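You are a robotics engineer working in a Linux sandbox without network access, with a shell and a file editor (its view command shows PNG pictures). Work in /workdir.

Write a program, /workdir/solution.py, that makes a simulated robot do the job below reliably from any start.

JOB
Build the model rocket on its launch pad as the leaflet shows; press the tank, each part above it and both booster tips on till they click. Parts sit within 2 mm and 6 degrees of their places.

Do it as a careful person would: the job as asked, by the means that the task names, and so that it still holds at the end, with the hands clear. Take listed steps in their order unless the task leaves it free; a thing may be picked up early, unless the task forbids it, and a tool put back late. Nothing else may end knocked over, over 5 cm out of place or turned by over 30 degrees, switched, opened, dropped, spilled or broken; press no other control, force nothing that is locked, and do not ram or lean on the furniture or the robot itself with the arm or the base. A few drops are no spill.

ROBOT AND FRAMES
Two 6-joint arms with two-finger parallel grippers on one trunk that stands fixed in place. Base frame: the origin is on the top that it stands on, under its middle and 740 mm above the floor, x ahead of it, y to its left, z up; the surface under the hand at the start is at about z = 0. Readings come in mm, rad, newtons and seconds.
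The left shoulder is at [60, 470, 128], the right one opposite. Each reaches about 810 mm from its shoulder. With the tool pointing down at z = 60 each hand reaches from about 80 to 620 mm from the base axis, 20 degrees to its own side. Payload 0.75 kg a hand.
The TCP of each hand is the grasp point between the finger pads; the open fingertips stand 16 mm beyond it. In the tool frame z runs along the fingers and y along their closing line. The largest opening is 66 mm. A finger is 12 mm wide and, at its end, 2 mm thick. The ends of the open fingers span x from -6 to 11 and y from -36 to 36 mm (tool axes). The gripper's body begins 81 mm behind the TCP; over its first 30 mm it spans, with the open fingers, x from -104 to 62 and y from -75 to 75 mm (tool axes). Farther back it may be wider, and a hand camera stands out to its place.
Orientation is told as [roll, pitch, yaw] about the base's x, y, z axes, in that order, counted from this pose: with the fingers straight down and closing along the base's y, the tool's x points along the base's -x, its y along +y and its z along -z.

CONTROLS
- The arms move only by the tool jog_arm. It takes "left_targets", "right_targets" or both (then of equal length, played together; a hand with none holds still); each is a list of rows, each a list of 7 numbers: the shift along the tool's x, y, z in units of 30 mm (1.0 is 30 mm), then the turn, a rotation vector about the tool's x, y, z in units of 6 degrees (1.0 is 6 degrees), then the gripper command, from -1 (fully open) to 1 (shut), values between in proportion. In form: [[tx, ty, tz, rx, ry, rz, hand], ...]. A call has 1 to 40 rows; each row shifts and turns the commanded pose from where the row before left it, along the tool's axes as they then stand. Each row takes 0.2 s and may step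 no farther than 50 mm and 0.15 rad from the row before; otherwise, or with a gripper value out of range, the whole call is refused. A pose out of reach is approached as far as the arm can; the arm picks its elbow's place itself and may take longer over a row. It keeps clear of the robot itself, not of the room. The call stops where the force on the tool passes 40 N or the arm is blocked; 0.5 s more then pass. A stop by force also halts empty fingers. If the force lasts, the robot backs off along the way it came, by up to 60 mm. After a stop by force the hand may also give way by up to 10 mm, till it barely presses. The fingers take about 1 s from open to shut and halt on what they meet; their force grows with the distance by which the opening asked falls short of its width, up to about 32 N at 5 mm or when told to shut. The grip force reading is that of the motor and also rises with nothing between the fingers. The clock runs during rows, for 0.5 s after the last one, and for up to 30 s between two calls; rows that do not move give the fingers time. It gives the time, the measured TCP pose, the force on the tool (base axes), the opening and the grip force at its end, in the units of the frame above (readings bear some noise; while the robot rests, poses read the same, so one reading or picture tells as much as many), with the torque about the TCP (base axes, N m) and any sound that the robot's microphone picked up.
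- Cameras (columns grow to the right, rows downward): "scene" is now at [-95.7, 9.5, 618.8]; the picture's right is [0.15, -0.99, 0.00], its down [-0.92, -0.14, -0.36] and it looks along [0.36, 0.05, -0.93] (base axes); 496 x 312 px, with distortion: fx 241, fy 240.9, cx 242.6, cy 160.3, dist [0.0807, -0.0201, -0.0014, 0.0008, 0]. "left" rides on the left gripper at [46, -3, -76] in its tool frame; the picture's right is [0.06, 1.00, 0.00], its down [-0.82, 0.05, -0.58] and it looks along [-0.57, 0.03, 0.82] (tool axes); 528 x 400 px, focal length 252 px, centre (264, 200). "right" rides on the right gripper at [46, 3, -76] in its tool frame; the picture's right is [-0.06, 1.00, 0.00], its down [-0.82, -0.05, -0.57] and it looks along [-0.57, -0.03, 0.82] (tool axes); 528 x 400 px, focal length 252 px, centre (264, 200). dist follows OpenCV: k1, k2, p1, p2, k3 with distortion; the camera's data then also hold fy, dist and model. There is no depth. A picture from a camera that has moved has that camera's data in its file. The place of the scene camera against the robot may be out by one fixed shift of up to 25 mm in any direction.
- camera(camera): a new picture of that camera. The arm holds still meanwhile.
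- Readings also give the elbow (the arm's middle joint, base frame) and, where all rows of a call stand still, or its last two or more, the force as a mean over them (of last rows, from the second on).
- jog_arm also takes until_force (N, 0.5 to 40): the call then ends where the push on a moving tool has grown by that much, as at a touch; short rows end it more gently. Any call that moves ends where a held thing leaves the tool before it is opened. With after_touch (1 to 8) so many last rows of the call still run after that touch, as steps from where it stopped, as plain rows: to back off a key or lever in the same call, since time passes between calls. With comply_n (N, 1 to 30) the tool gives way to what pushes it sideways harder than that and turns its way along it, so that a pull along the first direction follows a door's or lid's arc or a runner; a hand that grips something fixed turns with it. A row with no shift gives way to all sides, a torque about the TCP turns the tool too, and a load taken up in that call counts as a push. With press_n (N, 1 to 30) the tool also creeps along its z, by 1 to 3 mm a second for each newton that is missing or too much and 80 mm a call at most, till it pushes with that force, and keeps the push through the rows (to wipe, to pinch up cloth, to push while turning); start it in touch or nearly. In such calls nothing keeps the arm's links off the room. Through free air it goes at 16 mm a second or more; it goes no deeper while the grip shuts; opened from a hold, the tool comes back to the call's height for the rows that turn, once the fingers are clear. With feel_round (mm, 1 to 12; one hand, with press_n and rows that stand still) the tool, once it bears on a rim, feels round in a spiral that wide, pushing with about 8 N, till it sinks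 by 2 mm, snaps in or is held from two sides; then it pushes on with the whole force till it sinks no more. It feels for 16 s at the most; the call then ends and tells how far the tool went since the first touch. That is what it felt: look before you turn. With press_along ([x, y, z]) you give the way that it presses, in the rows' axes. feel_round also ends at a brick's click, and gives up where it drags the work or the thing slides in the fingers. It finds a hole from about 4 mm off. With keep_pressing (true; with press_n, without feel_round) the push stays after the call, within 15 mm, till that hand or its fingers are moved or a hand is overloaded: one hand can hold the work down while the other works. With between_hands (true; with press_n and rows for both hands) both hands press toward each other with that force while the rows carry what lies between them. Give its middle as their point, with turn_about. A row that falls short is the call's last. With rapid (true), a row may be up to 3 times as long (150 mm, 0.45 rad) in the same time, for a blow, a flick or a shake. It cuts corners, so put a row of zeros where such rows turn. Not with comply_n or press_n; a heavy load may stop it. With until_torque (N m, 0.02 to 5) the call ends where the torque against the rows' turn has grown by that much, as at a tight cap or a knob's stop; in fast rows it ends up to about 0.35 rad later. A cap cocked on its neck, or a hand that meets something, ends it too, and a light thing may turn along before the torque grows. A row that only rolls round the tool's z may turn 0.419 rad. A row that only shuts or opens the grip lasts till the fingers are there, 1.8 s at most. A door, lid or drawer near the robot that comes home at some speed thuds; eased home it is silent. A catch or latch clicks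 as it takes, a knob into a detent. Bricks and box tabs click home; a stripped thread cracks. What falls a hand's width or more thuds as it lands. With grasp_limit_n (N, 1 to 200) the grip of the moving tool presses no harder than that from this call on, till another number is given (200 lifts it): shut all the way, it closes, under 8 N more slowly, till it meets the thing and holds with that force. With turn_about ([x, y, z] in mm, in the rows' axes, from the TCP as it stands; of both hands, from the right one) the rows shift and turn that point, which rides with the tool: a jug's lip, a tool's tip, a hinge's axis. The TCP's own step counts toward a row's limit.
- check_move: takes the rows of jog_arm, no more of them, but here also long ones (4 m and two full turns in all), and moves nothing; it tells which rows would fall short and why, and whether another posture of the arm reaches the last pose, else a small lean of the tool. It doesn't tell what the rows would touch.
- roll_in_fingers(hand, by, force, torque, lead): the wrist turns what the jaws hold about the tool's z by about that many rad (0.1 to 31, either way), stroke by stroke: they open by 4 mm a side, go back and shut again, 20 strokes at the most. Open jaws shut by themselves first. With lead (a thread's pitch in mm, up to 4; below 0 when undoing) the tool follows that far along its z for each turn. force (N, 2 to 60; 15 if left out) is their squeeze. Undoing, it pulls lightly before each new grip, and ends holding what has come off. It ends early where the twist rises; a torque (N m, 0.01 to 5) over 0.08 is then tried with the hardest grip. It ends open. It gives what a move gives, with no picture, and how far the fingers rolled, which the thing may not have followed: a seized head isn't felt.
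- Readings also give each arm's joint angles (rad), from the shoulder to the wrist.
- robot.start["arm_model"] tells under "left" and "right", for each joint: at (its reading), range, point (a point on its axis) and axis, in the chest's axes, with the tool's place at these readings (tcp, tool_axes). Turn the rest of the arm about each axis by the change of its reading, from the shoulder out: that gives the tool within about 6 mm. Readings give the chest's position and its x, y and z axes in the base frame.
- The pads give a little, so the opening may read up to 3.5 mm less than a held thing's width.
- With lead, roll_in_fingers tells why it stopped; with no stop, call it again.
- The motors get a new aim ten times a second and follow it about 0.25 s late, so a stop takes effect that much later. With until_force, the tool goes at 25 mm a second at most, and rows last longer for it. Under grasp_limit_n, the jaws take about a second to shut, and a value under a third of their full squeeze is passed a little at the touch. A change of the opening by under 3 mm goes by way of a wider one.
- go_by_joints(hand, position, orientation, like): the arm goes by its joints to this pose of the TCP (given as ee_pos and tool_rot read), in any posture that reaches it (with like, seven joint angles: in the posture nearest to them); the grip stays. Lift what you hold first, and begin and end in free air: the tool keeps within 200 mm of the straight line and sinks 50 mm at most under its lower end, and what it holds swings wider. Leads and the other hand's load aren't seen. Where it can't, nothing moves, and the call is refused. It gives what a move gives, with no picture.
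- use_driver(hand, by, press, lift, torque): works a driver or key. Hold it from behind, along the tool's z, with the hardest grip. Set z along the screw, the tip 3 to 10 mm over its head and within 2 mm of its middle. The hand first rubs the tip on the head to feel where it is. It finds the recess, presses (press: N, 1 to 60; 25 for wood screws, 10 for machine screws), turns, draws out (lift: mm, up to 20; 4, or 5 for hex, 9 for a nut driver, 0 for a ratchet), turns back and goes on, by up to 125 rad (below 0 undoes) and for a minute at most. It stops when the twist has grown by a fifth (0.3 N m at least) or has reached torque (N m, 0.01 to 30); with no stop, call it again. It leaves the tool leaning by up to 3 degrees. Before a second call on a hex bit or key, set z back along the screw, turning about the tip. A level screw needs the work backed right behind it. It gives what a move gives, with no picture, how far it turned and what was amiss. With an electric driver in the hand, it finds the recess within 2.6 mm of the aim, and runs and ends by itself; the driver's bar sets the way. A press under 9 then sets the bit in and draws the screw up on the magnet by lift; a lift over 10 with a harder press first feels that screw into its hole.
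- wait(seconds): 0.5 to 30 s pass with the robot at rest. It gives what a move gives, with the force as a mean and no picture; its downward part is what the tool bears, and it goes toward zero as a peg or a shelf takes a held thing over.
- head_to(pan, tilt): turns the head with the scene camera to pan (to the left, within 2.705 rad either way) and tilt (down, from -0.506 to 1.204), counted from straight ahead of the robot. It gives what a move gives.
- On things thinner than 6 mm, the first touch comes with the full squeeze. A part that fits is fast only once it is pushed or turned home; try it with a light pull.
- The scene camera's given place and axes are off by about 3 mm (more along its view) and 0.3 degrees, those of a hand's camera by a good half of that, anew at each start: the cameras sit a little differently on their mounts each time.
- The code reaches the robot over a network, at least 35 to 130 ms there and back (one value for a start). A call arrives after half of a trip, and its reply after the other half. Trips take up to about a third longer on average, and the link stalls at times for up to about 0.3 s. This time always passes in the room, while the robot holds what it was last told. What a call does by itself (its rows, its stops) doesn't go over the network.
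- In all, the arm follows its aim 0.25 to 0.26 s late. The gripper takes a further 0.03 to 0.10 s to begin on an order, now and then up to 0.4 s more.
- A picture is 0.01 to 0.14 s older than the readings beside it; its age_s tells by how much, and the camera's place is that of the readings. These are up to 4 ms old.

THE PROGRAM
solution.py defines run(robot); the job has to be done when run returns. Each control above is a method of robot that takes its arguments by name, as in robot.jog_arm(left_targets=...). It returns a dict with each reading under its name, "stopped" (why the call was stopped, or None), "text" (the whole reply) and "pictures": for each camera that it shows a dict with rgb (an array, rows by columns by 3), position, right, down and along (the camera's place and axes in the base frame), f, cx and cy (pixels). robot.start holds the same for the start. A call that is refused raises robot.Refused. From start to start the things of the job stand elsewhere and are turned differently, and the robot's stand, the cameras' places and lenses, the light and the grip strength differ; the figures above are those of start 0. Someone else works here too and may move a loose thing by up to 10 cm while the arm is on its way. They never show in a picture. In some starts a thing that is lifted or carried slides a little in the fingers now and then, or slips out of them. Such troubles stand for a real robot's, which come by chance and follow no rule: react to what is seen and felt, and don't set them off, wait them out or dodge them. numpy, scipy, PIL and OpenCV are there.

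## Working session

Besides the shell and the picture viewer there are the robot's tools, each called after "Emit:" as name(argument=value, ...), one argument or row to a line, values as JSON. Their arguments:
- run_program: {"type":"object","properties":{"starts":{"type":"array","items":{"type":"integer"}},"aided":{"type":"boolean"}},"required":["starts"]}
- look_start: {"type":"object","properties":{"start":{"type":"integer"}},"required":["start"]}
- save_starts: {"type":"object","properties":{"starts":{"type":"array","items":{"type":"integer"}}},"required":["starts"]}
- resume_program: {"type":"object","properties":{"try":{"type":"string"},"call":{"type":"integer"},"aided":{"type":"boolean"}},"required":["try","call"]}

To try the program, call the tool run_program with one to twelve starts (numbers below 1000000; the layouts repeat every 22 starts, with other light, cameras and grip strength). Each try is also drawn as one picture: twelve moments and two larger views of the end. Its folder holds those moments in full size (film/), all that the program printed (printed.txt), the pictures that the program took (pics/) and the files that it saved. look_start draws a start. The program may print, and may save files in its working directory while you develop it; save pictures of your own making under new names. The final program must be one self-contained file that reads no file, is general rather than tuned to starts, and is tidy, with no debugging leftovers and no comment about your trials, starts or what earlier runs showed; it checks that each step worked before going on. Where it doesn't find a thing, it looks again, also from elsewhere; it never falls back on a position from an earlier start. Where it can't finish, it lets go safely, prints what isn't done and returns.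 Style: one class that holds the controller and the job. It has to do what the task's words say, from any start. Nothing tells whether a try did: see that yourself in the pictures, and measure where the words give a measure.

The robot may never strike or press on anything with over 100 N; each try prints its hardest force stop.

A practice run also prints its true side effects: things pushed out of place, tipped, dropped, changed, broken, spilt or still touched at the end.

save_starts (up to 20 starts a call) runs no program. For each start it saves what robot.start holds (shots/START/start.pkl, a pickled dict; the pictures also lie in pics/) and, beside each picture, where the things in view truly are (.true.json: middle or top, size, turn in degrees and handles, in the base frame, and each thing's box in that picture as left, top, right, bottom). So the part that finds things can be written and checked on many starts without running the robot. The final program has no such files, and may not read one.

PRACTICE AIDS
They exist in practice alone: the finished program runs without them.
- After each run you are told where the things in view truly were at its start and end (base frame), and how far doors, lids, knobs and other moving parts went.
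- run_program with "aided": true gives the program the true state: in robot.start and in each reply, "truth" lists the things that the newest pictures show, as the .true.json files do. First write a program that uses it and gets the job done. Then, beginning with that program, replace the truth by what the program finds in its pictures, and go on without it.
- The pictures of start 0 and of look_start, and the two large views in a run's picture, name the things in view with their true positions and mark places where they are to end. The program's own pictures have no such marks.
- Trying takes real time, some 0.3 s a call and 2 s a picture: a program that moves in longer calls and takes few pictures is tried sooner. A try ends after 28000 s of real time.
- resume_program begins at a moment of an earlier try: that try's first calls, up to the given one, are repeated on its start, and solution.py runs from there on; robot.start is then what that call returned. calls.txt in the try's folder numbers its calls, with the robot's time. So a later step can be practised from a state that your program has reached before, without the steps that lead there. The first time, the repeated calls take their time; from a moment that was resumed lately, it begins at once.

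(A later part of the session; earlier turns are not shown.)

```bash
cd /workdir; cat src/a_geometry.py src/b_shapes.py
```

```text
"""Builds the model rocket on its launch pad with two arms and their cameras.

Colour templates find the parts roughly, and edge fits of their models locate them exactly. One
Kalman filter holds the places of all things together with the errors of both arms, so every
picture also calibrates the arm that took it. Lengths are in mm and angles in rad.
"""
from types import SimpleNamespace as Record

import cv2
import numpy as np
from scipy.optimize import linear_sum_assignment
from scipy.spatial import ConvexHull
from scipy.spatial.transform import Rotation

# ---------------------------------------------------------------------------------- geometry

DEG = np.pi / 180
UP = np.array([0.0, 0.0, 1.0])
TOOL_DOWN = np.diag([-1.0, 1.0, -1.0])


def rot(vector):
    return cv2.Rodrigues(np.asarray(vector, float))[0]


def rotvec(matrix):
    return Rotation.from_matrix(matrix).as_rotvec()


def pose(rotation=np.eye(3), position=(0, 0, 0)):
    result = np.eye(4)
    result[:3, :3], result[:3, 3] = rotation, position
    return result


def shift(vector):
    return pose(position=vector)


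def upright(x=0.0, y=0.0, z=0.0, yaw=0.0):
    return pose(rot(UP * yaw), (x, y, z))


def inverse(frame):
    return pose(frame[:3, :3].T, -frame[:3, :3].T @ frame[:3, 3])


def apply(frame, points):
    return np.asarray(points, float) @ frame[:3, :3].T + frame[:3, 3]


def nudge(frame, twist, pivot=None):
    """Shifts a frame by twist[:3] and turns it by twist[3:] about a pivot (its own origin)."""
    pivot = frame[:3, 3] if pivot is None else pivot
    turn = rot(twist[3:])
    return pose(turn, pivot + twist[:3] - turn @ pivot) @ frame


def twist_between(start, end):
    return np.r_[end[:3, 3] - start[:3, 3], rotvec(end[:3, :3] @ start[:3, :3].T)]


def yaw_between(start, end):
    turn = end[:3, :3] @ start[:3, :3].T
    return np.arctan2(turn[1, 0], turn[0, 0])


def carried_to(offset):
    """Matrix that tells a small twist about a point that lies `offset` farther on."""
    result = np.eye(6)
    result[:3, 3:] = np.cross(np.eye(3), offset).T
    return result


def wrap(angle):
    return (angle + np.pi) % (2 * np.pi) - np.pi


def length(vector):
    return float(np.linalg.norm(vector))


# ------------------------------------------------------------------------------------ shapes
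# A shape has edge samples (points, tangents), samples of round walls whose outline depends on
# the view, solids that hide edges (cones, hulls), and coloured convex patches.

SAMPLE_SPACING = 2.4
RING = 40.6                              # from the tank's axis to that of a booster


def new_shape():
    return Record(points=[], tangents=[], walls=[], cones=[], hulls=[], patches=[])


def planes(points):
    return np.unique(ConvexHull(points).equations.round(5), axis=0)


def rectangle(a, b, z):
    return [(a, b, z), (-a, b, z), (-a, -b, z), (a, -b, z)]


def circle(radius, z, count, x=0.0, y=0.0):
    angles = (np.arange(count) + 0.5) * 2 * np.pi / count
    return np.c_[x + radius * np.cos(angles), y + radius * np.sin(angles), np.full(count, z)]


def add_edges(shape, corners, closed=False):
    corners = np.array(corners, float)
    for start, end in zip(corners, np.roll(corners, -1, 0) if closed else corners[1:]):
        count = int(np.ceil(length(end - start) / SAMPLE_SPACING))
        shape.points += list(np.linspace(start, end, count + 2)[1:-1])
        shape.tangents += [end - start] * count


def add_circles(shape, circles, x=0.0):
    for radius, z in circles:
        points = circle(radius, z, int(np.clip(2 * np.pi * radius / SAMPLE_SPACING, 20, 100)), x)
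        shape.points += list(points)
        shape.tangents += list(np.cross(UP, points - (x, 0, z)))


def add_lathe(shape, profile, colour=None, x=0.0, bore=0.0, smooth=False):
    """Adds a solid of revolution from (radius, height) pairs; its corners show unless smooth."""
    for (r0, z0), (r1, z1) in zip(profile, profile[1:]):
        if z1 > z0:
            shape.cones.append((x, 0, r0, z0, r1, z1, bore))
            slope = (r1 - r0) / (z1 - z0)
            heights = np.arange(z0 + 0.5, z1, 0.8)
            shape.walls += [(x, 0, r0 + slope * (z - z0), z, slope) for z in heights]
    add_circles(shape, profile[:1] if smooth else profile, x)
    if colour:
        shape.patches.append((colour, np.vstack([circle(r, z, 16, x) for r, z in profile])))


def add_block(shape, corners, colour=None):
    shape.hulls.append(planes(corners))
    if colour:
        shape.patches.append((colour, np.array(corners, float)))


def add_peg(shape, colour, radius, foot, shoulder, top):
    add_lathe(shape, [(radius, foot), (radius, shoulder), (radius - 1.35, top)], colour)


def add_key(shape, colour, foot, shoulder, top):
    levels = [rectangle(11, 7.1, foot), rectangle(11, 7.1, shoulder), rectangle(9.05, 5.15, top)]
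    add_block(shape, sum(levels, []), colour)
    for level in levels:
        add_edges(shape, level, closed=True)
    for upright_edge in zip(levels[0], levels[1]):
        add_edges(shape, upright_edge)


def finished(shape):
    for field, width in (("points", 3), ("tangents", 3), ("walls", 5), ("cones", 7)):
        setattr(shape, field, np.array(getattr(shape, field), float).reshape(-1, width))
    shape.tangents /= np.linalg.norm(shape.tangents, axis=1, keepdims=True)
    shape.corners = np.vstack([points for _, points in shape.patches])
    shape.solids = [planes(points) for _, points in shape.patches]
    shape.middle = (shape.corners.min(0) + shape.corners.max(0)) / 2
    shape.radius = np.linalg.norm(shape.corners - shape.middle, axis=1).max()
    shape.height = shape.corners[:, 2].max()
    return shape


def joined(members):
    """One shape from (shape, upright frame) pairs."""
    whole = new_shape()
    for shape, frame in members:
        turn, offset = frame[:3, :3], frame[:3, 3]
        whole.points += list(apply(frame, shape.points))
        whole.tangents += list(shape.tangents @ turn.T)
        for field, heights in (("walls", [3]), ("cones", [3, 5])):
            rows = getattr(shape, field).copy()
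            rows[:, :2] = rows[:, :2] @ turn[:2, :2].T + offset[:2]
            rows[:, heights] += offset[2]
            getattr(whole, field).extend(rows)
        whole.hulls += [hull @ inverse(frame) for hull in shape.hulls]
        whole.patches += [(colour, apply(frame, points)) for colour, points in shape.patches]
    return finished(whole)


def pad_shape():
    shape = new_shape()
    add_lathe(shape, [(72, 0), (72, 11.2), (68.1, 15.8)], "black")
    add_key(shape, "black", 15.8, 32.4, 35.2)
    return finished(shape)


def tail_shape():
    shape = new_shape()
    add_lathe(shape, [(26, 0), (26, 60)], "grey", smooth=True)
    rim = [point for point in circle(26, 60, 64) if abs(point[0] * point[1]) < 328]
    shape.points += rim
    shape.tangents += list(np.cross(UP, rim))
    add_key(shape, "grey", 60, 69.5, 71.8)
    half = [(25.85, 2.82), (21.95, 2.82), (21.95, 5.35), (16.55, 5.35)]
    slot = [(x, y, 60) for x, y in half] + [(x, -y, 60) for x, y in half[::-1]]
    mouth = [slot[0], (25.85, 2.82, 6), (25.85, -2.82, 6), slot[-1]]
    for quarter in range(4):
        for outline in (slot, mouth):
            add_edges(shape, apply(upright(yaw=(45 + 90 * quarter) * DEG), outline))
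    return finished(shape)


def tank_shape():
    shape = new_shape()
    add_lathe(shape, [(26, 0), (26, 57.8)], "white")
    add_circles(shape, [(26, 44.2), (26, 50)])
    shape.patches.append(("red", np.vstack([circle(25, z, 6) for z in (44, 50)])))
    add_peg(shape, "white", 11.6, 57.8, 65.7, 67)
    for x in (RING, -RING):
        add_lathe(shape, [(14.5, 9.3), (14.5, 23.3)], "white", x, bore=11.4)
        add_circles(shape, [(11.6, 9.3), (11.3, 23.3)], x)
    return finished(shape)


def stage_shape(colour, profile, peg_radius):
    shape = new_shape()
    add_lathe(shape, profile, colour)
    top = profile[-1][1]
    add_peg(shape, colour, peg_radius, top, top + 7.8, top + 9)
    return finished(shape)


def cone_shape(colour, radius, skirt, height):
    """A dome on a short skirt; its outline is sampled finely, as views from above need that."""
    shape = new_shape()
    rise = np.linspace(0, 0.999, 240)
    radii, heights = radius * np.sqrt(1 - rise ** 2), skirt + rise * (height - skirt)
    add_lathe(shape, [(radius, 0), *zip(radii[::34], heights[::34])], colour, smooth=True)
    shape.walls = [wall for wall in shape.walls if wall[3] < skirt]
    shape.walls += [(0, 0, *wall) for wall in zip(radii, heights, np.gradient(radii, heights))]
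    add_circles(shape, [(radius, skirt)])
    return finished(shape)


def booster_shape():
    shape = new_shape()
    add_lathe(shape, [(8.5, 0), (6, 9.6)], "black", smooth=True)
    add_lathe(shape, [(8.2, 9.6), (10.8, 13), (10.8, 70.3)], "orange")
    add_lathe(shape, [(13.5, 70.3), (13.5, 87.7)], "orange")
    add_peg(shape, "orange", 6.85, 87.7, 94.5, 96)
    return finished(shape)


def fin_shape():
    """The origin lies under the back of the bar, and x runs along the blade."""
    shape = new_shape()
    bar = [[(inset, 5 - inset, z), (inset, inset - 5, z), (4.6 - inset, inset - 5, z),
            (4.6 - inset, 5 - inset, z)] for inset, z in ((0, 54), (0, 2), (1.3, 0))]
    add_block(shape, sum(bar, []), "red")
    for level in bar:
        add_edges(shape, [level[3], *level[:3]])
    for upright_edge in zip(bar[0], bar[1]):
        add_edges(shape, upright_edge)
    faces = [[(4.6, 2 * y, 54), (4.6, y, 54), (11.1, y, 54), (49.9, y, 17.8), (49.9, y, 2), (4.6, y, 2)]
             for y in (2.5, -2.5)]
    soles = [[(48.6, y, 0), (4.6, y, 0)] for y in (1.2, -1.2)]
    add_block(shape, faces[0][1:] + faces[1][1:] + soles[0] + soles[1], "red")
    for outline in faces + soles + list(zip(faces[0][2:4], faces[1][2:4])):
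        add_edges(shape, outline)
    return finished(shape)


def rack_shape():
    shape = new_shape()
    add_block(shape, rectangle(35, 92, 0) + rectangle(35, 92, 5), "grey")
    add_edges(shape, rectangle(35, 92, 5), closed=True)
    return finished(shape)


def stand_shape():
    shape = new_shape()
    add_block(shape, rectangle(60, 28, 0) + rectangle(60, 28, 5), "grey")
    for x in (30, -30):
        add_lathe(shape, [(15, 5), (15, 35)], "grey", x)
    return finished(shape)


def leaflet_shape():
    """The origin lies under the middle of the front edge, and x runs to the back."""
    shape = new_shape()
    add_block(shape, [(x, y, z) for x, z in ((0, 0), (96.5, 265), (193, 0)) for y in (210, -210)], "white")
    return finished(shape)


def leaflet_foot_shape():
    """The leaflet's lowest strip with the table round it, by which it is found."""
    shape = new_shape()
    add_block(shape, [(x, y, z) for x in (-25, 18) for y in (245, -245) for z in (-1, 0)], "table")
    add_block(shape, [(x, y, z) for x, z in ((0, 0), (18, 0), (9, 25)) for y in (210, -210)], "pale")
    return finished(shape)


def finger_corners(opening, side):
    """Corners of a finger's cross-sections from its end to its root, in the tool frame."""
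    sections = (((0.5, 10.5), (0, 2.5), 14), ((-21, 21), (4, 24), -40),
                ((-23, 30), (2.5, 29), -48), ((-25, 32), (2.5, 35), -78))
    return [np.array([(x, side * (opening / 2 + y), z) for x in xs for y in ys]) for xs, ys, z in sections]


def fingers_shape(opening):
    shape = new_shape()
    for side in (1, -1):
        sections = finger_corners(opening, side)
        for pair in zip(sections, sections[1:]):
            add_block(shape, np.vstack(pair), "black")
    return finished(shape)


SHAPES = {
    "pad": pad_shape(),
    "tail": tail_shape(),
    "fin": fin_shape(),
    "tank": tank_shape(),
    "booster": booster_shape(),
    "tip": cone_shape("white", 13.5, 8.5, 30),
    "adapter": stage_shape("black", [(26, 0), (26, 10), (19, 22)], 11.1),
    "upper stage": stage_shape("blue", [(19, 0), (19, 40)], 9),
    "nose": cone_shape("red", 19, 10.5, 48),
    "rack": rack_shape(),
    "stand": stand_shape(),
    "leaflet": leaflet_shape(),
}
LEAFLET_FOOT = leaflet_foot_shape()
RACK_PLACES = [np.array([-24.5, y, 5]) for y in (-69, -23, 23, 69)]
FULL_RACK = joined([(SHAPES["rack"], np.eye(4))] + [(SHAPES["fin"], shift(place)) for place in RACK_PLACES])
```

```bash
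cd /workdir; cat src/c_vision.py src/d_colour.py
```

```text
# ------------------------------------------------------------------------------------ vision

def camera_frame(picture):
    axes = np.c_[picture["right"], picture["down"], picture["along"]]
    return pose(Rotation.from_matrix(axes).as_matrix(), picture["position"])


def make_view(picture, frame):
    """A picture with its camera's frame; `blockers` lists what hides things as (shape, frame, margin)."""
    return Record(image=cv2.GaussianBlur(picture["rgb"].astype(np.float32), (0, 0), 0.6), frame=frame,
                  focal=np.array([picture["f"], picture.get("fy", picture["f"])]),
                  centre=np.array([picture["cx"], picture["cy"]]) - 0.5,
                  distortion=picture.get("dist"), blockers=[], colours=None, edges=None)


def project(view, points):
    """Pixels of points in the base frame; what lies behind the camera falls far outside."""
    local = (points - view.frame[:3, 3]) @ view.frame[:3, :3]
    flat = np.where(local[..., 2:] > 10, local[..., :2] / np.maximum(local[..., 2:], 10), 9.0)
    if view.distortion is not None:
        k1, k2, p1, p2, k3 = view.distortion
        x, y = flat[..., :1], flat[..., 1:]
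        square = np.minimum(x * x + y * y, 3.0)
        flat = (flat * (1 + square * (k1 + square * (k2 + square * k3)) + 2 * (p1 * y + p2 * x))
                + square * np.array([p2, p1]))
    return flat * view.focal + view.centre


def in_picture(view, pixels, margin=3):
    height, width = view.image.shape[:2]
    return ((pixels > margin) & (pixels < np.array([width, height]) - 1 - margin)).all(-1)


def hidden_by(shape, points, eye, margin=-0.25):
    """Which of the points the shape, grown by a margin, hides from the eye (all in its frame)."""
    rays = eye - points
    hidden = np.zeros(len(points), bool)
    if len(shape.cones):
        cx, cy, r0, z0, r1, z1, bore = shape.cones.T[:, None, :]
        x, y, z = points[:, :1] - cx, points[:, 1:2] - cy, points[:, 2:]
        dx, dy, dz = rays[:, :1], rays[:, 1:2], rays[:, 2:] + 1e-9
        ends = (z0 - max(margin, -0.05) - z) / dz, (z1 + max(margin, -0.05) - z) / dz
        first, last = np.maximum(np.minimum(*ends), 0), np.minimum(np.maximum(*ends), 1)

        def radius(t):
            return np.hypot(x + t * dx, y + t * dy)

        run, slope = dx * dx + dy * dy + 1e-9, (r1 - r0) / (z1 - z0)
        nearest, gain = -(x * dx + y * dy) / run, slope * dz
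        deepest = nearest + gain * radius(nearest) / np.sqrt(run * np.maximum(run - gain ** 2, 1e-9))
        deepest = np.clip(deepest, first, last)
        inside = radius(deepest) < r0 + slope * (z + deepest * dz - z0) + margin
        off_bore = np.maximum(radius(first), radius(last)) > bore - margin * (bore > 0)
        hidden |= ((last > first) & inside & off_bore).any(1)
    for hull in shape.hulls:
        approach = rays @ hull[:, :3].T + 1e-12
        t = (margin - points @ hull[:, :3].T - hull[:, 3]) / approach
        hidden |= np.where(approach < 0, t, 0).max(1).clip(0) < np.where(approach > 0, t, 1).min(1).clip(None, 1)
    return hidden


def unblocked(view, points):
    """Which of the points (base frame) lie in the picture with no blocker in front of them."""
    free = in_picture(view, project(view, points))
    for shape, frame, margin in view.blockers:
        back = inverse(frame)
        free[free] = ~hidden_by(shape, apply(back, points[free]), apply(back, view.frame[:3, 3]), margin)
    return free


def visible_edges(view, shape, frame):
    """The edge and outline samples that the view shows, and their tangents, in the shape's frame."""
    eye = apply(inverse(frame), view.frame[:3, 3])
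    centres, (radii, heights, slopes) = shape.walls[:, :2], shape.walls[:, 2:].T
    toward = eye[:2] - centres
    cosine = (radii + slopes * (eye[2] - heights)) / (np.hypot(*toward.T) + 1e-9)
    points, tangents, seen = [shape.points], [shape.tangents], np.abs(cosine) < 1
    for side in (1, -1) if seen.any() else ():
        angles = np.arctan2(toward[seen, 1], toward[seen, 0]) + side * np.arccos(cosine[seen])
        outward = np.c_[np.cos(angles), np.sin(angles)]
        outline = np.c_[centres[seen] + outward * radii[seen, None], heights[seen]]
        walked = np.cumsum(np.linalg.norm(np.diff(outline, axis=0, prepend=outline[:1]), axis=1))
        spaced = np.unique(walked // SAMPLE_SPACING, return_index=True)[1]
        along = np.cross(np.c_[outward, -slopes[seen]], eye - outline)[spaced]
        points.append(outline[spaced])
        tangents.append(along / np.linalg.norm(along, axis=1, keepdims=True))
    points, tangents = np.vstack(points), np.vstack(tangents)
    shown = unblocked(view, apply(frame, points))
    shown[shown] = ~hidden_by(shape, points[shown], eye)
    return points[shown], tangents[shown]


def edge_normals(view, points, tangents):
    """Pixels of edge samples (base frame) and the edges' normals in the picture."""
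    pixels = project(view, points)
    along = project(view, points + 0.01 * tangents) - pixels
    return pixels, along[:, ::-1] * (1, -1) / (np.linalg.norm(along, axis=1, keepdims=True) + 1e-12)


def edge_maps(view):
    """How clearly each pixel has an edge across each of eight directions: a coarse and a fine stack."""
    if view.edges is None:
        across, down = (cv2.Sobel(view.image, -1, *order) / 8 for order in ((1, 0), (0, 1)))
        xx, xy, yy = (np.einsum("ijk,ijk->ij", a, b) for a, b in ((across, across), (across, down), (down, down)))
        clarity, heading = (xx + yy) / (xx + yy + 16), np.arctan2(2 * xy, xx - yy)
        layers = [clarity * (0.5 + 0.5 * np.cos(heading - index * np.pi / 4)) ** 6 for index in range(8)]
        view.edges = [np.array([cv2.GaussianBlur(layer, (0, 0), blur) - cv2.blur(layer, (25, 25)) for layer in layers])
                      for blur in (2.5, 1.0)]
    return view.edges


def scatter_search(view, shape, frame, covariance):
    """Tries the shape at many frames scattered by the covariance and gives the one that suits best."""
    points, tangents = visible_edges(view, shape, frame)
    if len(points) < 12:
        return frame
    turn, stride = frame[:3, :3], len(points) // 130 + 1
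    normals = edge_normals(view, apply(frame, points[::stride]), tangents[::stride] @ turn.T)[1]
    layers = np.round(np.arctan2(normals[:, 1], normals[:, 0]) * 8 / np.pi).astype(int) % 8
    coarse, fine = edge_maps(view)
    spread, chance, best = np.linalg.cholesky(covariance), np.random.default_rng(0), np.zeros((1, 6))
    for count, scale, maps in ((2000, 1.4, coarse), (800, 0.35, coarse), (800, 0.15, fine)):
        draws = np.resize(best, (count, 6)) + scale * chance.standard_normal((count, 6))
        twists = draws @ spread.T
        placed = Rotation.from_rotvec(twists[:, 3:]).as_matrix() @ turn @ points[::stride].T
        pixels = project(view, placed.transpose(0, 2, 1) + (frame[:3, 3] + twists[:, :3])[:, None])
        columns, rows = np.clip(pixels + 0.5, 0, np.array(maps.shape[:0:-1]) - 1).astype(int).T
        scores = maps[layers[:, None], rows, columns].mean(0) - 0.0005 * (draws ** 2).sum(1)
        best = draws[np.argsort(-scores)[:20]]
    return nudge(frame, spread @ best[0])


def edges_across(view, pixels, normals, reach):
    """Offsets and weights of the strongest picture edges along each normal."""
    steps = np.arange(-reach - 1, reach + 1.01, 0.5)
    profile = 0
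    for aside in (-1, 0, 1):
        grid = (pixels + aside * normals[:, ::-1] * (-1, 1))[:, None] + steps[:, None] * normals[:, None]
        profile = profile + cv2.remap(view.image, grid.astype(np.float32), None, cv2.INTER_CUBIC,
                                      borderMode=cv2.BORDER_REPLICATE) / 3
    contrast = np.linalg.norm(profile[:, 2:] - profile[:, :-2], axis=2)
    before, here, after = contrast[:, :-2], contrast[:, 1:-1], contrast[:, 2:]
    strongest = cv2.dilate(contrast, np.ones((1, 11), np.uint8))[:, 1:-1] + 1e-6
    weights = ((here > before) & (here >= after)) * here ** 2 / (here ** 2 + 36) * (here / strongest) ** 2
    offsets = steps[2:-2] + 0.25 * (before - after) / np.minimum(before - 2 * here + after, -1e-6)
    best = np.argsort(-weights, 1)[:, :5]
    return np.take_along_axis(offsets, best, 1), np.take_along_axis(weights, best, 1)


def fit_edges(view, shape, start, expected, covariance, blurs=(4, 2, 1, 0.5)):
    """Moves a shape from `start` till its edges lie on those of the picture.

    `expected` and `covariance` are the prior. The result has the frame, the share of edges that
    matched (score), and the picture's own information matrix and pull about the frame's origin.
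    """
    frame, prior = start, np.linalg.inv(covariance)
    for blur in blurs:
        points, tangents = visible_edges(view, shape, frame)
        if len(points) < 12:
            return Record(frame=frame, score=0.0, matched=0.0, shown=len(points))
        placed = apply(frame, points)
        pixels, normals = edge_normals(view, placed, tangents @ frame[:3, :3].T)
        offsets, strengths = edges_across(view, pixels, normals, np.ceil(2.5 * blur + 1))
        local = apply(inverse(view.frame), placed)
        slopes = np.c_[normals, -(normals * local[:, :2]).sum(1) / local[:, 2]] * view.focal[0] / local[:, 2:]
        slopes = slopes @ view.frame[:3, :3].T
        jacobian = np.c_[slopes, np.cross(placed - frame[:3, 3], slopes)]
        for _ in range(5):
            gaps = offsets - ((project(view, apply(frame, points)) - pixels) * normals).sum(1)[:, None]
            shares = strengths * np.exp(-0.5 * (gaps / blur) ** 2)
            total = shares.sum(1)
            weights = total / (total + 0.1)
            weighted = jacobian.T * weights / (2 * blur) ** 2
            information, pull = weighted @ jacobian, weighted @ ((shares * gaps).sum(1) / (total + 1e-9))
            step = np.linalg.solve(information + prior, pull + prior @ twist_between(frame, expected))
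            frame = nudge(frame, step)
    return Record(frame=frame, score=weights.mean(), matched=weights.sum(), shown=len(points),
                  information=information, pull=pull - information @ step)


def best_fit(view, shape, expected, covariance):
    """The better of the fits from the expected frame and from the best of a scattered search."""
    fits = [fit_edges(view, shape, expected, expected, covariance),
            fit_edges(view, shape, scatter_search(view, shape, expected, covariance), expected, covariance, (2, 1, 0.5))]
    return max(fits, key=lambda fit: fit.score)


def ramp(values, low, high):
    return np.clip((values - low) / (high - low), 0, 1)


def colour_masks(view):
    """How well each pixel has each part colour, judged against the colour of the table."""
    if view.colours is None:
        logs = np.log(view.image + 3)
        green = logs[..., 1] - np.maximum(logs[..., 0], logs[..., 2]) - (view.image[..., 1] < 45)
        logs = logs - np.median(logs[green > np.percentile(green, 96) - 0.08], 0)
        light, redness, blueness = logs.mean(2), logs[..., 0] - logs[..., 1], logs[..., 2] - logs[..., 1]
        dull = ramp(np.hypot(redness - 0.16, blueness - 0.12), 0.4, 0.25)
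        pale = dull * ramp(0.8 * redness + 0.6 * blueness, 0.06, 0.13) * ramp(light, -0.7, -0.45)
        view.colours = {
            "table": ramp(np.hypot(redness, blueness), 0.13, 0.07) * ramp(light, -0.8, -0.5),
            "pale": pale,
            "white": pale * ramp(light, -0.1, 0.25),
            "grey": pale * ramp(light, 0.5, 0.3),
            "black": dull * ramp(light, -0.45, -0.65),
            "red": ramp(redness, 0.4, 0.7) * ramp(blueness, -0.5, -0.25),
            "orange": ramp(redness, 0.25, 0.45) * ramp(blueness, -0.2, -0.5),
            "blue": ramp(blueness - redness, 0.3, 0.8),
        }
    return view.colours


def fill_outline(image, pixels, value):
    outline = cv2.convexHull(np.round(pixels.clip(-2000, 2000) * 16).astype(np.int32))
    cv2.fillConvexPoly(image, outline, value, shift=4)


def without(view, things):
    """The colour masks with the outlines of these (shape, frame) pairs wiped out."""
    keep = np.ones(view.image.shape[:2], np.float32)
    for shape, frame in things:
        for _, corners in shape.patches:
            pixels = project(view, apply(frame, corners))
            if in_picture(view, pixels, -300).all():
                fill_outline(keep, pixels, 0)
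    return {colour: mask * keep for colour, mask in colour_masks(view).items()}


def colour_share(view, shape, frame):
    """How well the colours inside the shape's outline agree with it; glare may turn black grey."""
    masks, shares = colour_masks(view), []
    for colour, corners in shape.patches:
        points = apply(frame, 0.65 * corners + 0.35 * corners.mean(0))
        columns, rows = project(view, points[unblocked(view, points)]).round().astype(int).T
        allowed = {each for each, _ in shape.patches} | {{"white": "pale", "grey": "pale", "black": "grey"}.get(colour, colour)}
        shares += list(np.sum([masks[each][rows, columns] for each in allowed], 0).clip(0, 1))
    return np.mean(shares) if len(shares) > 9 else 1.0


def is_good(view, shape, fit, score):
    return fit.score > score and fit.matched > 18 and colour_share(view, shape, fit.frame) > 0.5


def colour_templates(shape, frame, eye, level, half, cell):
    """Per colour, the weights for the shape as the eye sees it against the plane z = level."""
    labels = np.zeros((2 * half + 1, 2 * half + 1), np.uint8)
    patches = [(colour, apply(frame, corners)) for colour, corners in shape.patches]
    colours = sorted({colour for colour, _ in patches})
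    for colour, corners in sorted(patches, key=lambda patch: patch[1][:, 2].max()):
        cast = eye + (corners - eye) * (eye[2] - level) / np.maximum(eye[2] - corners[:, 2:], 20)
        fill_outline(labels, (cast - apply(frame, shape.middle))[:, :2] / cell + half, colours.index(colour) + 1)
    inside = (labels > 0).astype(np.uint8)
    ring = (cv2.dilate(inside, np.ones((7, 7))) - cv2.dilate(inside, np.ones((3, 3)))).astype(np.float32)
    templates = [(colour, (labels == index + 1) / max(inside.sum(), 1)) for index, colour in enumerate(colours)]
    if "table" in colours:
        return templates
    main = shape.patches[-1][0]
    return templates + [("pale" if main in ("white", "grey") else main, -ring / max(ring.sum(), 1))]


def colour_search(view, masks, shape, rests, area):
    """Places where the shape, in one of its rests, matches the colours: (score, frame), best first.

    All rests have the same height; `area` is (x from, x to, y from, y to) for the shape's middle.
    """
    eye, level = view.frame[:3, 3], apply(rests[0], shape.middle)[2]
    cell = max(1.5, shape.radius / 30, (eye[2] - level) / 300)
    half = int(1.3 * shape.radius / cell) + 5
    tile = int(max((eye[2] - level) / 7, shape.radius) / cell)
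    xs = area[0] + cell * np.arange(-half, (area[1] - area[0]) / cell + half + tile)
    ys = area[2] + cell * np.arange(-half, (area[3] - area[2]) / cell + half + tile)
    pixels = project(view, np.stack(np.meshgrid(xs, ys, [level]), -1)[:, :, 0]).astype(np.float32)
    flat = {colour: cv2.remap(mask, pixels, None, cv2.INTER_LINEAR) for colour, mask in masks.items()}
    blob = flat[shape.patches[-1][0]]
    blob = cv2.GaussianBlur(blob, (0, 0), half / 5) - cv2.GaussianBlur(blob, (0, 0), half / 2)
    tiles = sorted((-blob[row:row + tile, column:column + tile].max(), row, column)
                   for row in range(half, len(ys) - half - tile, tile)
                   for column in range(half, len(xs) - half - tile, tile))

    def match(row, column, rest):
        window = np.s_[row - half:row + tile + half, column - half:column + tile + half]
        frame = shift((xs[column + tile // 2], ys[row + tile // 2], level) - apply(rest, shape.middle)) @ rest
        scores = sum(cv2.matchTemplate(flat[colour][window], weights.astype(np.float32), cv2.TM_CCORR)
                     for colour, weights in colour_templates(shape, frame, eye, level, half, cell))
        _, score, _, best = cv2.minMaxLoc(scores)
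        return score, shift([*(np.array(best) - tile // 2) * cell, 0]) @ frame

    tiles = [place[1:] for place in tiles[:max(10, 40 // len(rests))]]
    if len(rests) > 3:
        tiles = sorted(tiles, key=lambda place: -max(match(*place, rest)[0] for rest in rests[::3]))[:4]
    return sorted((match(*place, rest) for place in tiles for rest in rests), key=lambda found: -found[0])
```

```bash
cd /workdir; cat src/e_kinematics.py src/f_tables.py src/g_class1.py
```

```text
# -------------------------------------------------------------------------------- kinematics

JOINTS = [0, 1, 3, 4, 5, 6]              # the robot lists seven joints, of which these move
UPPER_ARM_ELEVATION = 1.3748             # with the shoulder joint at zero
JOINT_AXES = np.eye(3)[[2, 1, 1, 0, 1, 0]]
TOOL_AHEAD = rot((0, -np.pi / 2, 0)) @ TOOL_DOWN
SAFE_WRIST_BEND = 0.35
JOINT_STIFFNESS = np.array([150, 260, 230, 60, 60, 30])      # N m per rad


def read_frame(readings, hand):
    turn = Rotation.from_euler("xyz", readings[f"{hand}_tool_rot"]).as_matrix()
    return pose(turn @ TOOL_DOWN, readings[f"{hand}_ee_pos"])


def forward(arm, joints):
    """The tool frame, the places of the joints, and the Jacobian about the TCP."""
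    upper, fore, hand = arm.lengths
    angles = joints - np.array([0, UPPER_ARM_ELEVATION, np.pi / 2 - UPPER_ARM_ELEVATION, 0, 0, 0])
    turn, place, axes, places = np.eye(3), arm.shoulder, [], []
    for axis, angle, link in zip(JOINT_AXES, angles, (0, upper, fore, 0, 0, hand)):
        axes.append(turn @ axis)
        places.append(place)
        turn = turn @ rot(axis * angle)
        place = place + link * turn[:, 0]
    axes, places = np.array(axes), np.array(places)
    return pose(turn @ TOOL_AHEAD, place), places, np.c_[np.cross(axes, place - places), axes].T


def backward(arm, tool):
    """Joints for a tool frame, and how much reach is left; beyond reach the wrist is drawn in."""
    upper, fore, hand = arm.lengths
    x, y, z = tool[:3, 3] - hand * tool[:3, 2] - arm.shoulder
    farthest = np.sqrt(max((upper + fore - 4) ** 2 - z * z, 1e4))
    radial = min(np.hypot(x, y), farthest)
    span = np.hypot(radial, z)
    lift = np.arctan2(z, radial) + np.arccos(min((upper ** 2 + span ** 2 - fore ** 2) / (2 * upper * span), 1))
    slope = np.arctan2(z - upper * np.sin(lift), radial - upper * np.cos(lift))
    waist = np.arctan2(y, x)
    wrist = rot((0, slope, 0)) @ rot((0, 0, -waist)) @ tool[:3, :3] @ TOOL_AHEAD.T
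    joints = np.array([waist, UPPER_ARM_ELEVATION - lift, np.pi / 2 - slope - UPPER_ARM_ELEVATION + lift,
                       np.arctan2(wrist[1, 0], -wrist[2, 0]), np.arccos(np.clip(wrist[0, 0], -1, 1)),
                       np.arctan2(wrist[0, 1], wrist[0, 2])])
    return joints, farthest - np.hypot(x, y)


def gravity_levers(arm, joints):
    """Per joint, the lever (m) on which the hand's weight turns it forward."""
    tool, _, jacobian = forward(arm, joints)
    return -(jacobian[2] + np.cross(jacobian[3:].T, -110 * tool[:3, 2])[:, 2]) / 1000


def true_tool(arm, joints):
    """Where the tool truly is at these joint readings, and its Jacobian for the arm's errors."""
    levers = gravity_levers(arm, joints)
    offsets, flex, mount = arm.errors.reshape(3, 6)
    tool, _, jacobian = forward(arm, joints + offsets + flex * levers)
    mounting = np.kron(np.eye(2), tool[:3, :3])
    return tool @ pose(rot(mount[3:]), mount[:3]), np.hstack([jacobian, jacobian * levers, mounting])


def joints_for(arm, tool):
    """The joint readings at which the tool truly is at this frame, and the reach that is left."""
    offsets, flex, mount = arm.errors.reshape(3, 6)
    joints, spare = backward(arm, tool @ inverse(pose(rot(mount[3:]), mount[:3])))
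    return joints - offsets - flex * gravity_levers(arm, joints - offsets), spare


def motor_aim(arm, joints, direction):
    """The aim that brings the soft joints here against weight and friction, moving that way,
    and presses the held part straight down with the arm's push."""
    levers = gravity_levers(arm, joints)
    sag = levers * (0, 0.044, 0.030, 0.05, 0.12, 0)
    friction = np.array([0.005, 0.027 * abs(levers[1]), 0.006, 0.002, 0.003, 0.005])
    aim = joints - sag + friction * direction + arm.bias
    if arm.push:
        tool, _, jacobian = forward(arm, joints)
        sinking = -(jacobian.T @ carried_to(tool[:3, :3] @ arm.grip[:3, 3]).T)[:, 2] / 1000
        aim += arm.push * sinking / JOINT_STIFFNESS
    return aim


# --------------------------------------------------------------------------------- clearance

FULL_OPENING = 66.0
PINCH = np.array([5.0, 0.0, 8.0])        # where the pads hold a part, in the tool frame
BODY_BALLS = np.array(
    [(x, y, z, 4) for x in np.linspace(-104, 62, 8) for y in (-35, -12, 12, 35) for z in (-81, -111)]
    + [(x, y, z, 4) for x in np.linspace(-45, 45, 5) for y in (-75, -55, 55, 75) for z in (-81, -111)]
    + [(0, 0, z, 50) for z in (-140, -170, -200)], float)


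def hand_balls(opening):
    """The gripper as balls (x, y, z, radius) in the tool frame."""
    points = []
    for side in (1, -1):
        end, middle, *root = finger_corners(opening, side)
        points += [*np.linspace(end + 1.5 * UP, middle, 8), *np.linspace(*root, 3)]
    points = np.array(points)
    points = np.vstack([*points, *(points[:, :2] + points[:, 2:]) / 2])
    return np.vstack([np.c_[points, np.zeros(len(points))], BODY_BALLS])


def robot_distance(points, shoulders):
    """Distance from the camera's mast and the bases of the arms."""
    x, y, z = points.T
    distances = [np.hypot(0.93 * (x + 4 + 0.38 * np.maximum(z - 96, 0)), y) - 27,
                 np.maximum(np.hypot(x, y) - 56, z - 70)]
    for shoulder in shoulders:
        radial = np.hypot(x - shoulder[0], y - shoulder[1])
        distances += [np.maximum(radial - 92, z - 110), np.maximum(radial - 66, z - 175)]
    return np.min(distances, 0)


def shape_distance(shape, frame, balls):
    """The least distance between a shape and some balls; far ones count as 50 mm."""
    local = apply(inverse(frame), balls[:, :3])
    near = np.linalg.norm(local - shape.middle, axis=1) - balls[:, 3] < shape.radius + 50
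    if not near.any():
        return 50.0
    return min(((local[near] @ solid[:, :3].T + solid[:, 3]).max(1) - balls[near, 3]).min() for solid in shape.solids)


# ----------------------------------------------------------------------------------- the job

def part(width, hold, turns, symmetry, base, seats, entry, clicks):
    """How a part is gripped and where it goes.

    width: across the fingers; hold: the point to pinch; turns: the hand's turns about the part
    (degrees); symmetry: in how many turns it looks the same; base: what it goes on; seats: its
    frames on the pad; entry: how far above its seat it first meets the base; clicks: whether it
    is pressed on.
    """
    return Record(width=width, hold=hold, turns=turns, symmetry=symmetry, base=base, seats=seats,
                  entry=entry, clicks=clicks)


ROUND = 24
PARTS = {
    "tail": part(52, (0, 0, 38), (0, 90), 2, "pad", [upright(z=16)], 19, False),
    "fin": part(5, (17, 0, 33), (0, 180), 1, "tail",
                [upright(yaw=yaw * DEG) @ shift((16.95, 0, 22)) for yaw in (45, 135, 225, 315)], 54, False),
    "tank": part(52, (0, 0, 34), (90,), 2, "tail", [upright(z=76)], 11.8, True),
    "booster": part(27, (0, 0, 79), (0,), ROUND, "tank", [upright(x, 0, 29.5) for x in (RING, -RING)], 70, False),
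    "tip": part(27, (0, 0, 9), (0,), ROUND, "booster", [upright(x, 0, 117.3) for x in (RING, -RING)], 8.3, True),
    "adapter": part(52, (0, 0, 9), (0,), ROUND, "tank", [upright(z=134)], 9, True),
    "upper stage": part(38, (0, 0, 20), (0,), ROUND, "adapter", [upright(z=156)], 9, True),
    "nose": part(38, (0, 0, 10), (0,), ROUND, "upper stage", [upright(z=196)], 9, True),
}
ROUND_KINDS = [kind for kind, each in PARTS.items() if each.symmetry == ROUND]
SCENE_SLOTS = slice(36, 39)              # the filter holds 18 errors of each arm, then this camera's shift
LEANS = (0, 10, -10, 20, -20, 30, -30, 40, 50, 60)
TABLE_AREA = (-130, 520, -480, 480)


def grasp_frame(kind, turn, lean):
    """The tool in the part's frame; a positive lean brings the camera's side down."""
    turned = rot(UP * turn * DEG) @ rot((0, -lean * DEG, 0)) @ TOOL_DOWN
    return pose(turned, PARTS[kind].hold) @ shift(-PINCH)


def turned_frames(count, span=2 * np.pi):
    return [upright(yaw=span * index / count) for index in range(count)]



SEARCH = [np.zeros(3)] * 2 + [rot(UP * turn) @ (1.8, 0, 0) for turn in np.arange(6) * 2 * np.pi / 6]


class RocketBuilder:
    """Drives the two arms, keeps track of the things on the table, and builds the rocket."""

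    def __init__(self, robot):
        self.robot = robot
        self.readings = dict(robot.start)
        self.heard = ""
        self.arms = [self.new_arm(hand, 18 * index) for index, hand in enumerate(("left", "right"))]
        offsets = np.array([0.9, 1.0, 1.0, 2.0, 2.0, 1.5]) * DEG
        flex = np.array([0.01, 1.5, 2.0, 8.0, 8.0, 0.01]) * DEG
        mount = np.array([1.5, 1.5, 1.5, 0.4 * DEG, 0.4 * DEG, 0.4 * DEG])
        self.covariance = np.diag(np.r_[offsets, flex, mount, offsets, flex, mount, 14, 14, 14] ** 2)
        self.things = []
        self.rocket = None
        self.mounted = []
        self.scene_shift = np.zeros(3)

    def new_arm(self, hand, slot):
        model, chest = self.readings["arm_model"][hand], np.array(self.readings["chest position"])
        _, shoulder, elbow, _, wrist, _ = np.array(model["point"])[JOINTS] + chest
        tool = read_frame(self.readings, hand)
        arm = Record(hand=hand, slots=slice(slot, slot + 18), shoulder=shoulder,
                     lengths=[length(elbow - shoulder), length(wrist - elbow), length(model["tcp"] + chest - wrist)],
                     limits=np.array(model["range"])[JOINTS].T, errors=np.zeros(18),
                     camera=inverse(tool) @ camera_frame(self.readings["pictures"][hand]),
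                     direction=np.zeros(6), bias=np.zeros(6), push=0, command=tool, in_step=False,
                     opening=FULL_OPENING, held=None, grip=None, parked=False, calibrated=False)
        arm.joints = arm.goal = backward(arm, tool)[0]
        return arm

    # ------------------------------------------------------------------------ moving the arms

    def call(self, control, **arguments):
        """Runs a control of the robot and takes in its readings."""
        reply = getattr(self.robot, control)(**arguments)
        self.readings.update(reply)
        self.heard += reply["text"]
        for arm in self.arms:
            joints = backward(arm, read_frame(self.readings, arm.hand))[0]
            drift = np.r_[np.zeros(12), np.full(3, 0.5), np.full(3, 0.002)] ** 2 * length(joints - arm.joints)
            self.covariance[arm.slots, arm.slots] += np.diag(drift)
            arm.joints = joints
        return reply

    def tool(self, arm):
        return true_tool(arm, arm.joints)[0]

    def width(self, arm):
        return self.readings[f"{arm.hand}_grip_width"]

    def send(self, arm, frames, **options):
        """Commands these tool frames in turn; tells whether the arm got through them all."""
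        grip, rows = 1 - 2 * arm.opening / FULL_OPENING, []
        for frame in frames:
            start, twist = arm.command, twist_between(arm.command, frame)
            pieces = int(max(length(twist[:3]) / 48, length(twist[3:]) / 0.145)) + 1
            for piece in range(pieces):
                reached = nudge(start, twist * (piece + 1) / pieces)
                step = inverse(arm.command) @ reached
                rows.append(np.r_[step[:3, 3] / 30, rotvec(step[:3, :3]) / (6 * DEG), grip].tolist())
                arm.command = reached
        for first in range(0, len(rows), 40):
            reply = self.call("jog_arm", **{f"{arm.hand}_targets": rows[first:first + 40]}, **options)
            if reply["stopped"] or "out of reach" in reply["text"]:
                arm.command, arm.goal, arm.in_step = read_frame(self.readings, arm.hand), arm.joints, False
                return False
        return True

    def get_in_step(self, arm):
        """Gives the robot an absolute aim, after a stop has left its aim unknown."""
        arm.bias, arm.direction, arm.goal = np.zeros(6), np.zeros(6), arm.joints
        frame = forward(arm, motor_aim(arm, arm.joints, arm.direction))[0]
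        try:
            self.call("go_by_joints", hand=arm.hand, position=frame[:3, 3].tolist(),
                      orientation=Rotation.from_matrix(frame[:3, :3] @ TOOL_DOWN).as_euler("xyz").tolist(),
                      like=list(self.readings[f"{arm.hand}_joint angles"]))
        except self.robot.Refused:
            pass
        arm.command, arm.in_step = frame, True

    def follow(self, arm, legs, step=35, **options):
        """Moves along legs (lists of joint readings), easing into and out of each."""
        frames = []
        for leg in legs:
            leg = np.vstack([arm.goal, leg])
            tools = [forward(arm, joints)[0] for joints in leg]
            twists = [twist_between(a, b) for a, b in zip(tools, tools[1:])]
            effort = np.cumsum([0] + [max(length(t[:3]) / step, length(t[3:]) / 0.125, 1e-6) for t in twists])
            speeds = np.ones(int(effort[-1]) + 2)
            speeds[0], speeds[-2:] = 0.6, (0.7, 0.3)
            for progress in np.cumsum(speeds) / speeds.sum() * effort[-1]:
                joints = np.array([np.interp(progress, effort, column) for column in leg.T])
                arm.direction = np.clip(arm.direction + (joints - arm.goal) / 0.0015, -1, 1)
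                arm.goal = joints
                frames.append(forward(arm, motor_aim(arm, joints, arm.direction))[0])
        arm.parked = False
        if not self.send(arm, frames, **options):
            raise RuntimeError(f"the {arm.hand} arm was stopped")
        arm.goal = arm.joints

    def trim(self, arm, target):
        """Learns how far the joints fell short of a frame, so that the next move makes up for it."""
        short = joints_for(arm, target)[0] - arm.joints
        arm.bias = np.clip(arm.bias + 0.6 * np.abs(arm.direction) * short, -0.03, 0.03)
        arm.direction[short * arm.direction < -0.003] = 0

    def line(self, arm, start, end):
        """Joint readings along a straight move of the tool."""
        twist = twist_between(start, end)
        count = int(max(length(twist[:3]) / 20, length(twist[3:]) / 0.15)) + 1
        return [joints_for(arm, nudge(start, twist * (index + 1) / count))[0] for index in range(count)]

    def glide(self, arm, target, step=20, **options):
        self.follow(arm, [self.line(arm, self.tool(arm), target)], step, **options)

    def settle(self, arm, target, tolerance, point=PINCH):
        """Glides to a frame and corrects till a point of the tool is that close sideways."""
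        for _ in range(5):
            self.glide(arm, target, step=15)
            self.trim(arm, target)
            miss = apply(self.tool(arm), point) - apply(target, point)
            if length(miss[:2]) < tolerance and abs(miss[2]) < tolerance + 1:
                break

    def set_opening(self, arm, opening):
        arm.opening = min(opening, FULL_OPENING)
        self.send(arm, [arm.command] * 2)

    # ------------------------------------------------------------------------- keeping clear

    def clearance(self, arm, joints, opening, load=None, ignore=()):
        """The least distance from the arm and its load (points in the tool frame) to the room."""
        tool, places, _ = forward(arm, joints + arm.errors[:6])
        balls = hand_balls(opening)
        fingers = balls[:, 3] == 0
        balls[:, :3] = apply(tool, balls[:, :3])
        distances = [(robot_distance(balls[:-3, :3], [each.shoulder for each in self.arms]) - balls[:-3, 3]).min() + 4,
                     (balls[:, 2] - balls[:, 3] + 10 * fingers).min()]
        balls = np.vstack([balls, np.c_[np.linspace(places[2], places[4], 7), np.full(7, 40)]])
        if load is not None:
            balls = np.vstack([balls, np.c_[apply(tool, load), np.zeros(len(load))]])
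            distances += [robot_distance(balls[-len(load):, :3], [each.shoulder for each in self.arms]).min(),
                          balls[-len(load):, 2].min()]
        distances += [shape_distance(thing.shape, thing.frame, balls) for thing in self.things
                      if thing is not arm.held and not any(thing is other for other in ignore)]
        return min(distances)

    def within_limits(self, arm, joints):
        return ((joints > arm.limits[0] + 0.06) & (joints < arm.limits[1] - 0.06)).all() and joints[4] > SAFE_WRIST_BEND

    def travel(self, arm, target):
        """Goes up, across and down to a frame, as low as keeps the arm and its load clear."""
        if not arm.in_step:
            self.get_in_step(arm)
        for other in self.arms:
            if other is not arm and not other.parked and target is not None:
                self.travel(other, None)
        parking = target is None
        if parking:
            target = pose(TOOL_DOWN, (arm.shoulder[0] + 230, arm.shoulder[1], 240))
        load = None if arm.held is None else apply(arm.grip, arm.held.shape.corners[::2])
        start, routes = self.tool(arm), []
        high = max(start[2, 3], target[2, 3])
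        for level in (high, high + 40, high + 90, max(high, 150) + 140):
            ends = [shift(UP * max(level - frame[2, 3], 0)) @ frame for frame in (start, target)]
            first, last = (joints_for(arm, frame)[0] for frame in ends)
            drawn_in = np.r_[(first[0] + last[0]) / 2, -0.35, 1.75, 0, 1.7, (first[5] + last[5]) / 2]
            for corners in ([first, last], [first, drawn_in, last])[:2 if level > high else 1]:
                across = np.vstack([np.linspace(a, b, int(np.abs(b - a).dot((20, 15, 15, 3, 8, 3))) + 2)[1:]
                                    for a, b in zip(corners, corners[1:])])
                rise, fall = self.line(arm, start, ends[0]), self.line(arm, ends[1], target)
                gaps = [self.clearance(arm, joints, arm.opening, load) for joints in (rise[-1], *across)]
                detour = level - high + 60 * (len(corners) - 2)
                legs = [rise, across, fall][int(level < start[2, 3] + 1):2 + int(level > target[2, 3] + 1)]
                routes.append((min(*gaps, 22) - detour / 40, legs))
            if max(route[0] for route in routes) >= 22 - (level + 40 - high) / 40:
                break
        self.follow(arm, max(routes, key=lambda route: route[0])[1])
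        arm.parked = parking
```

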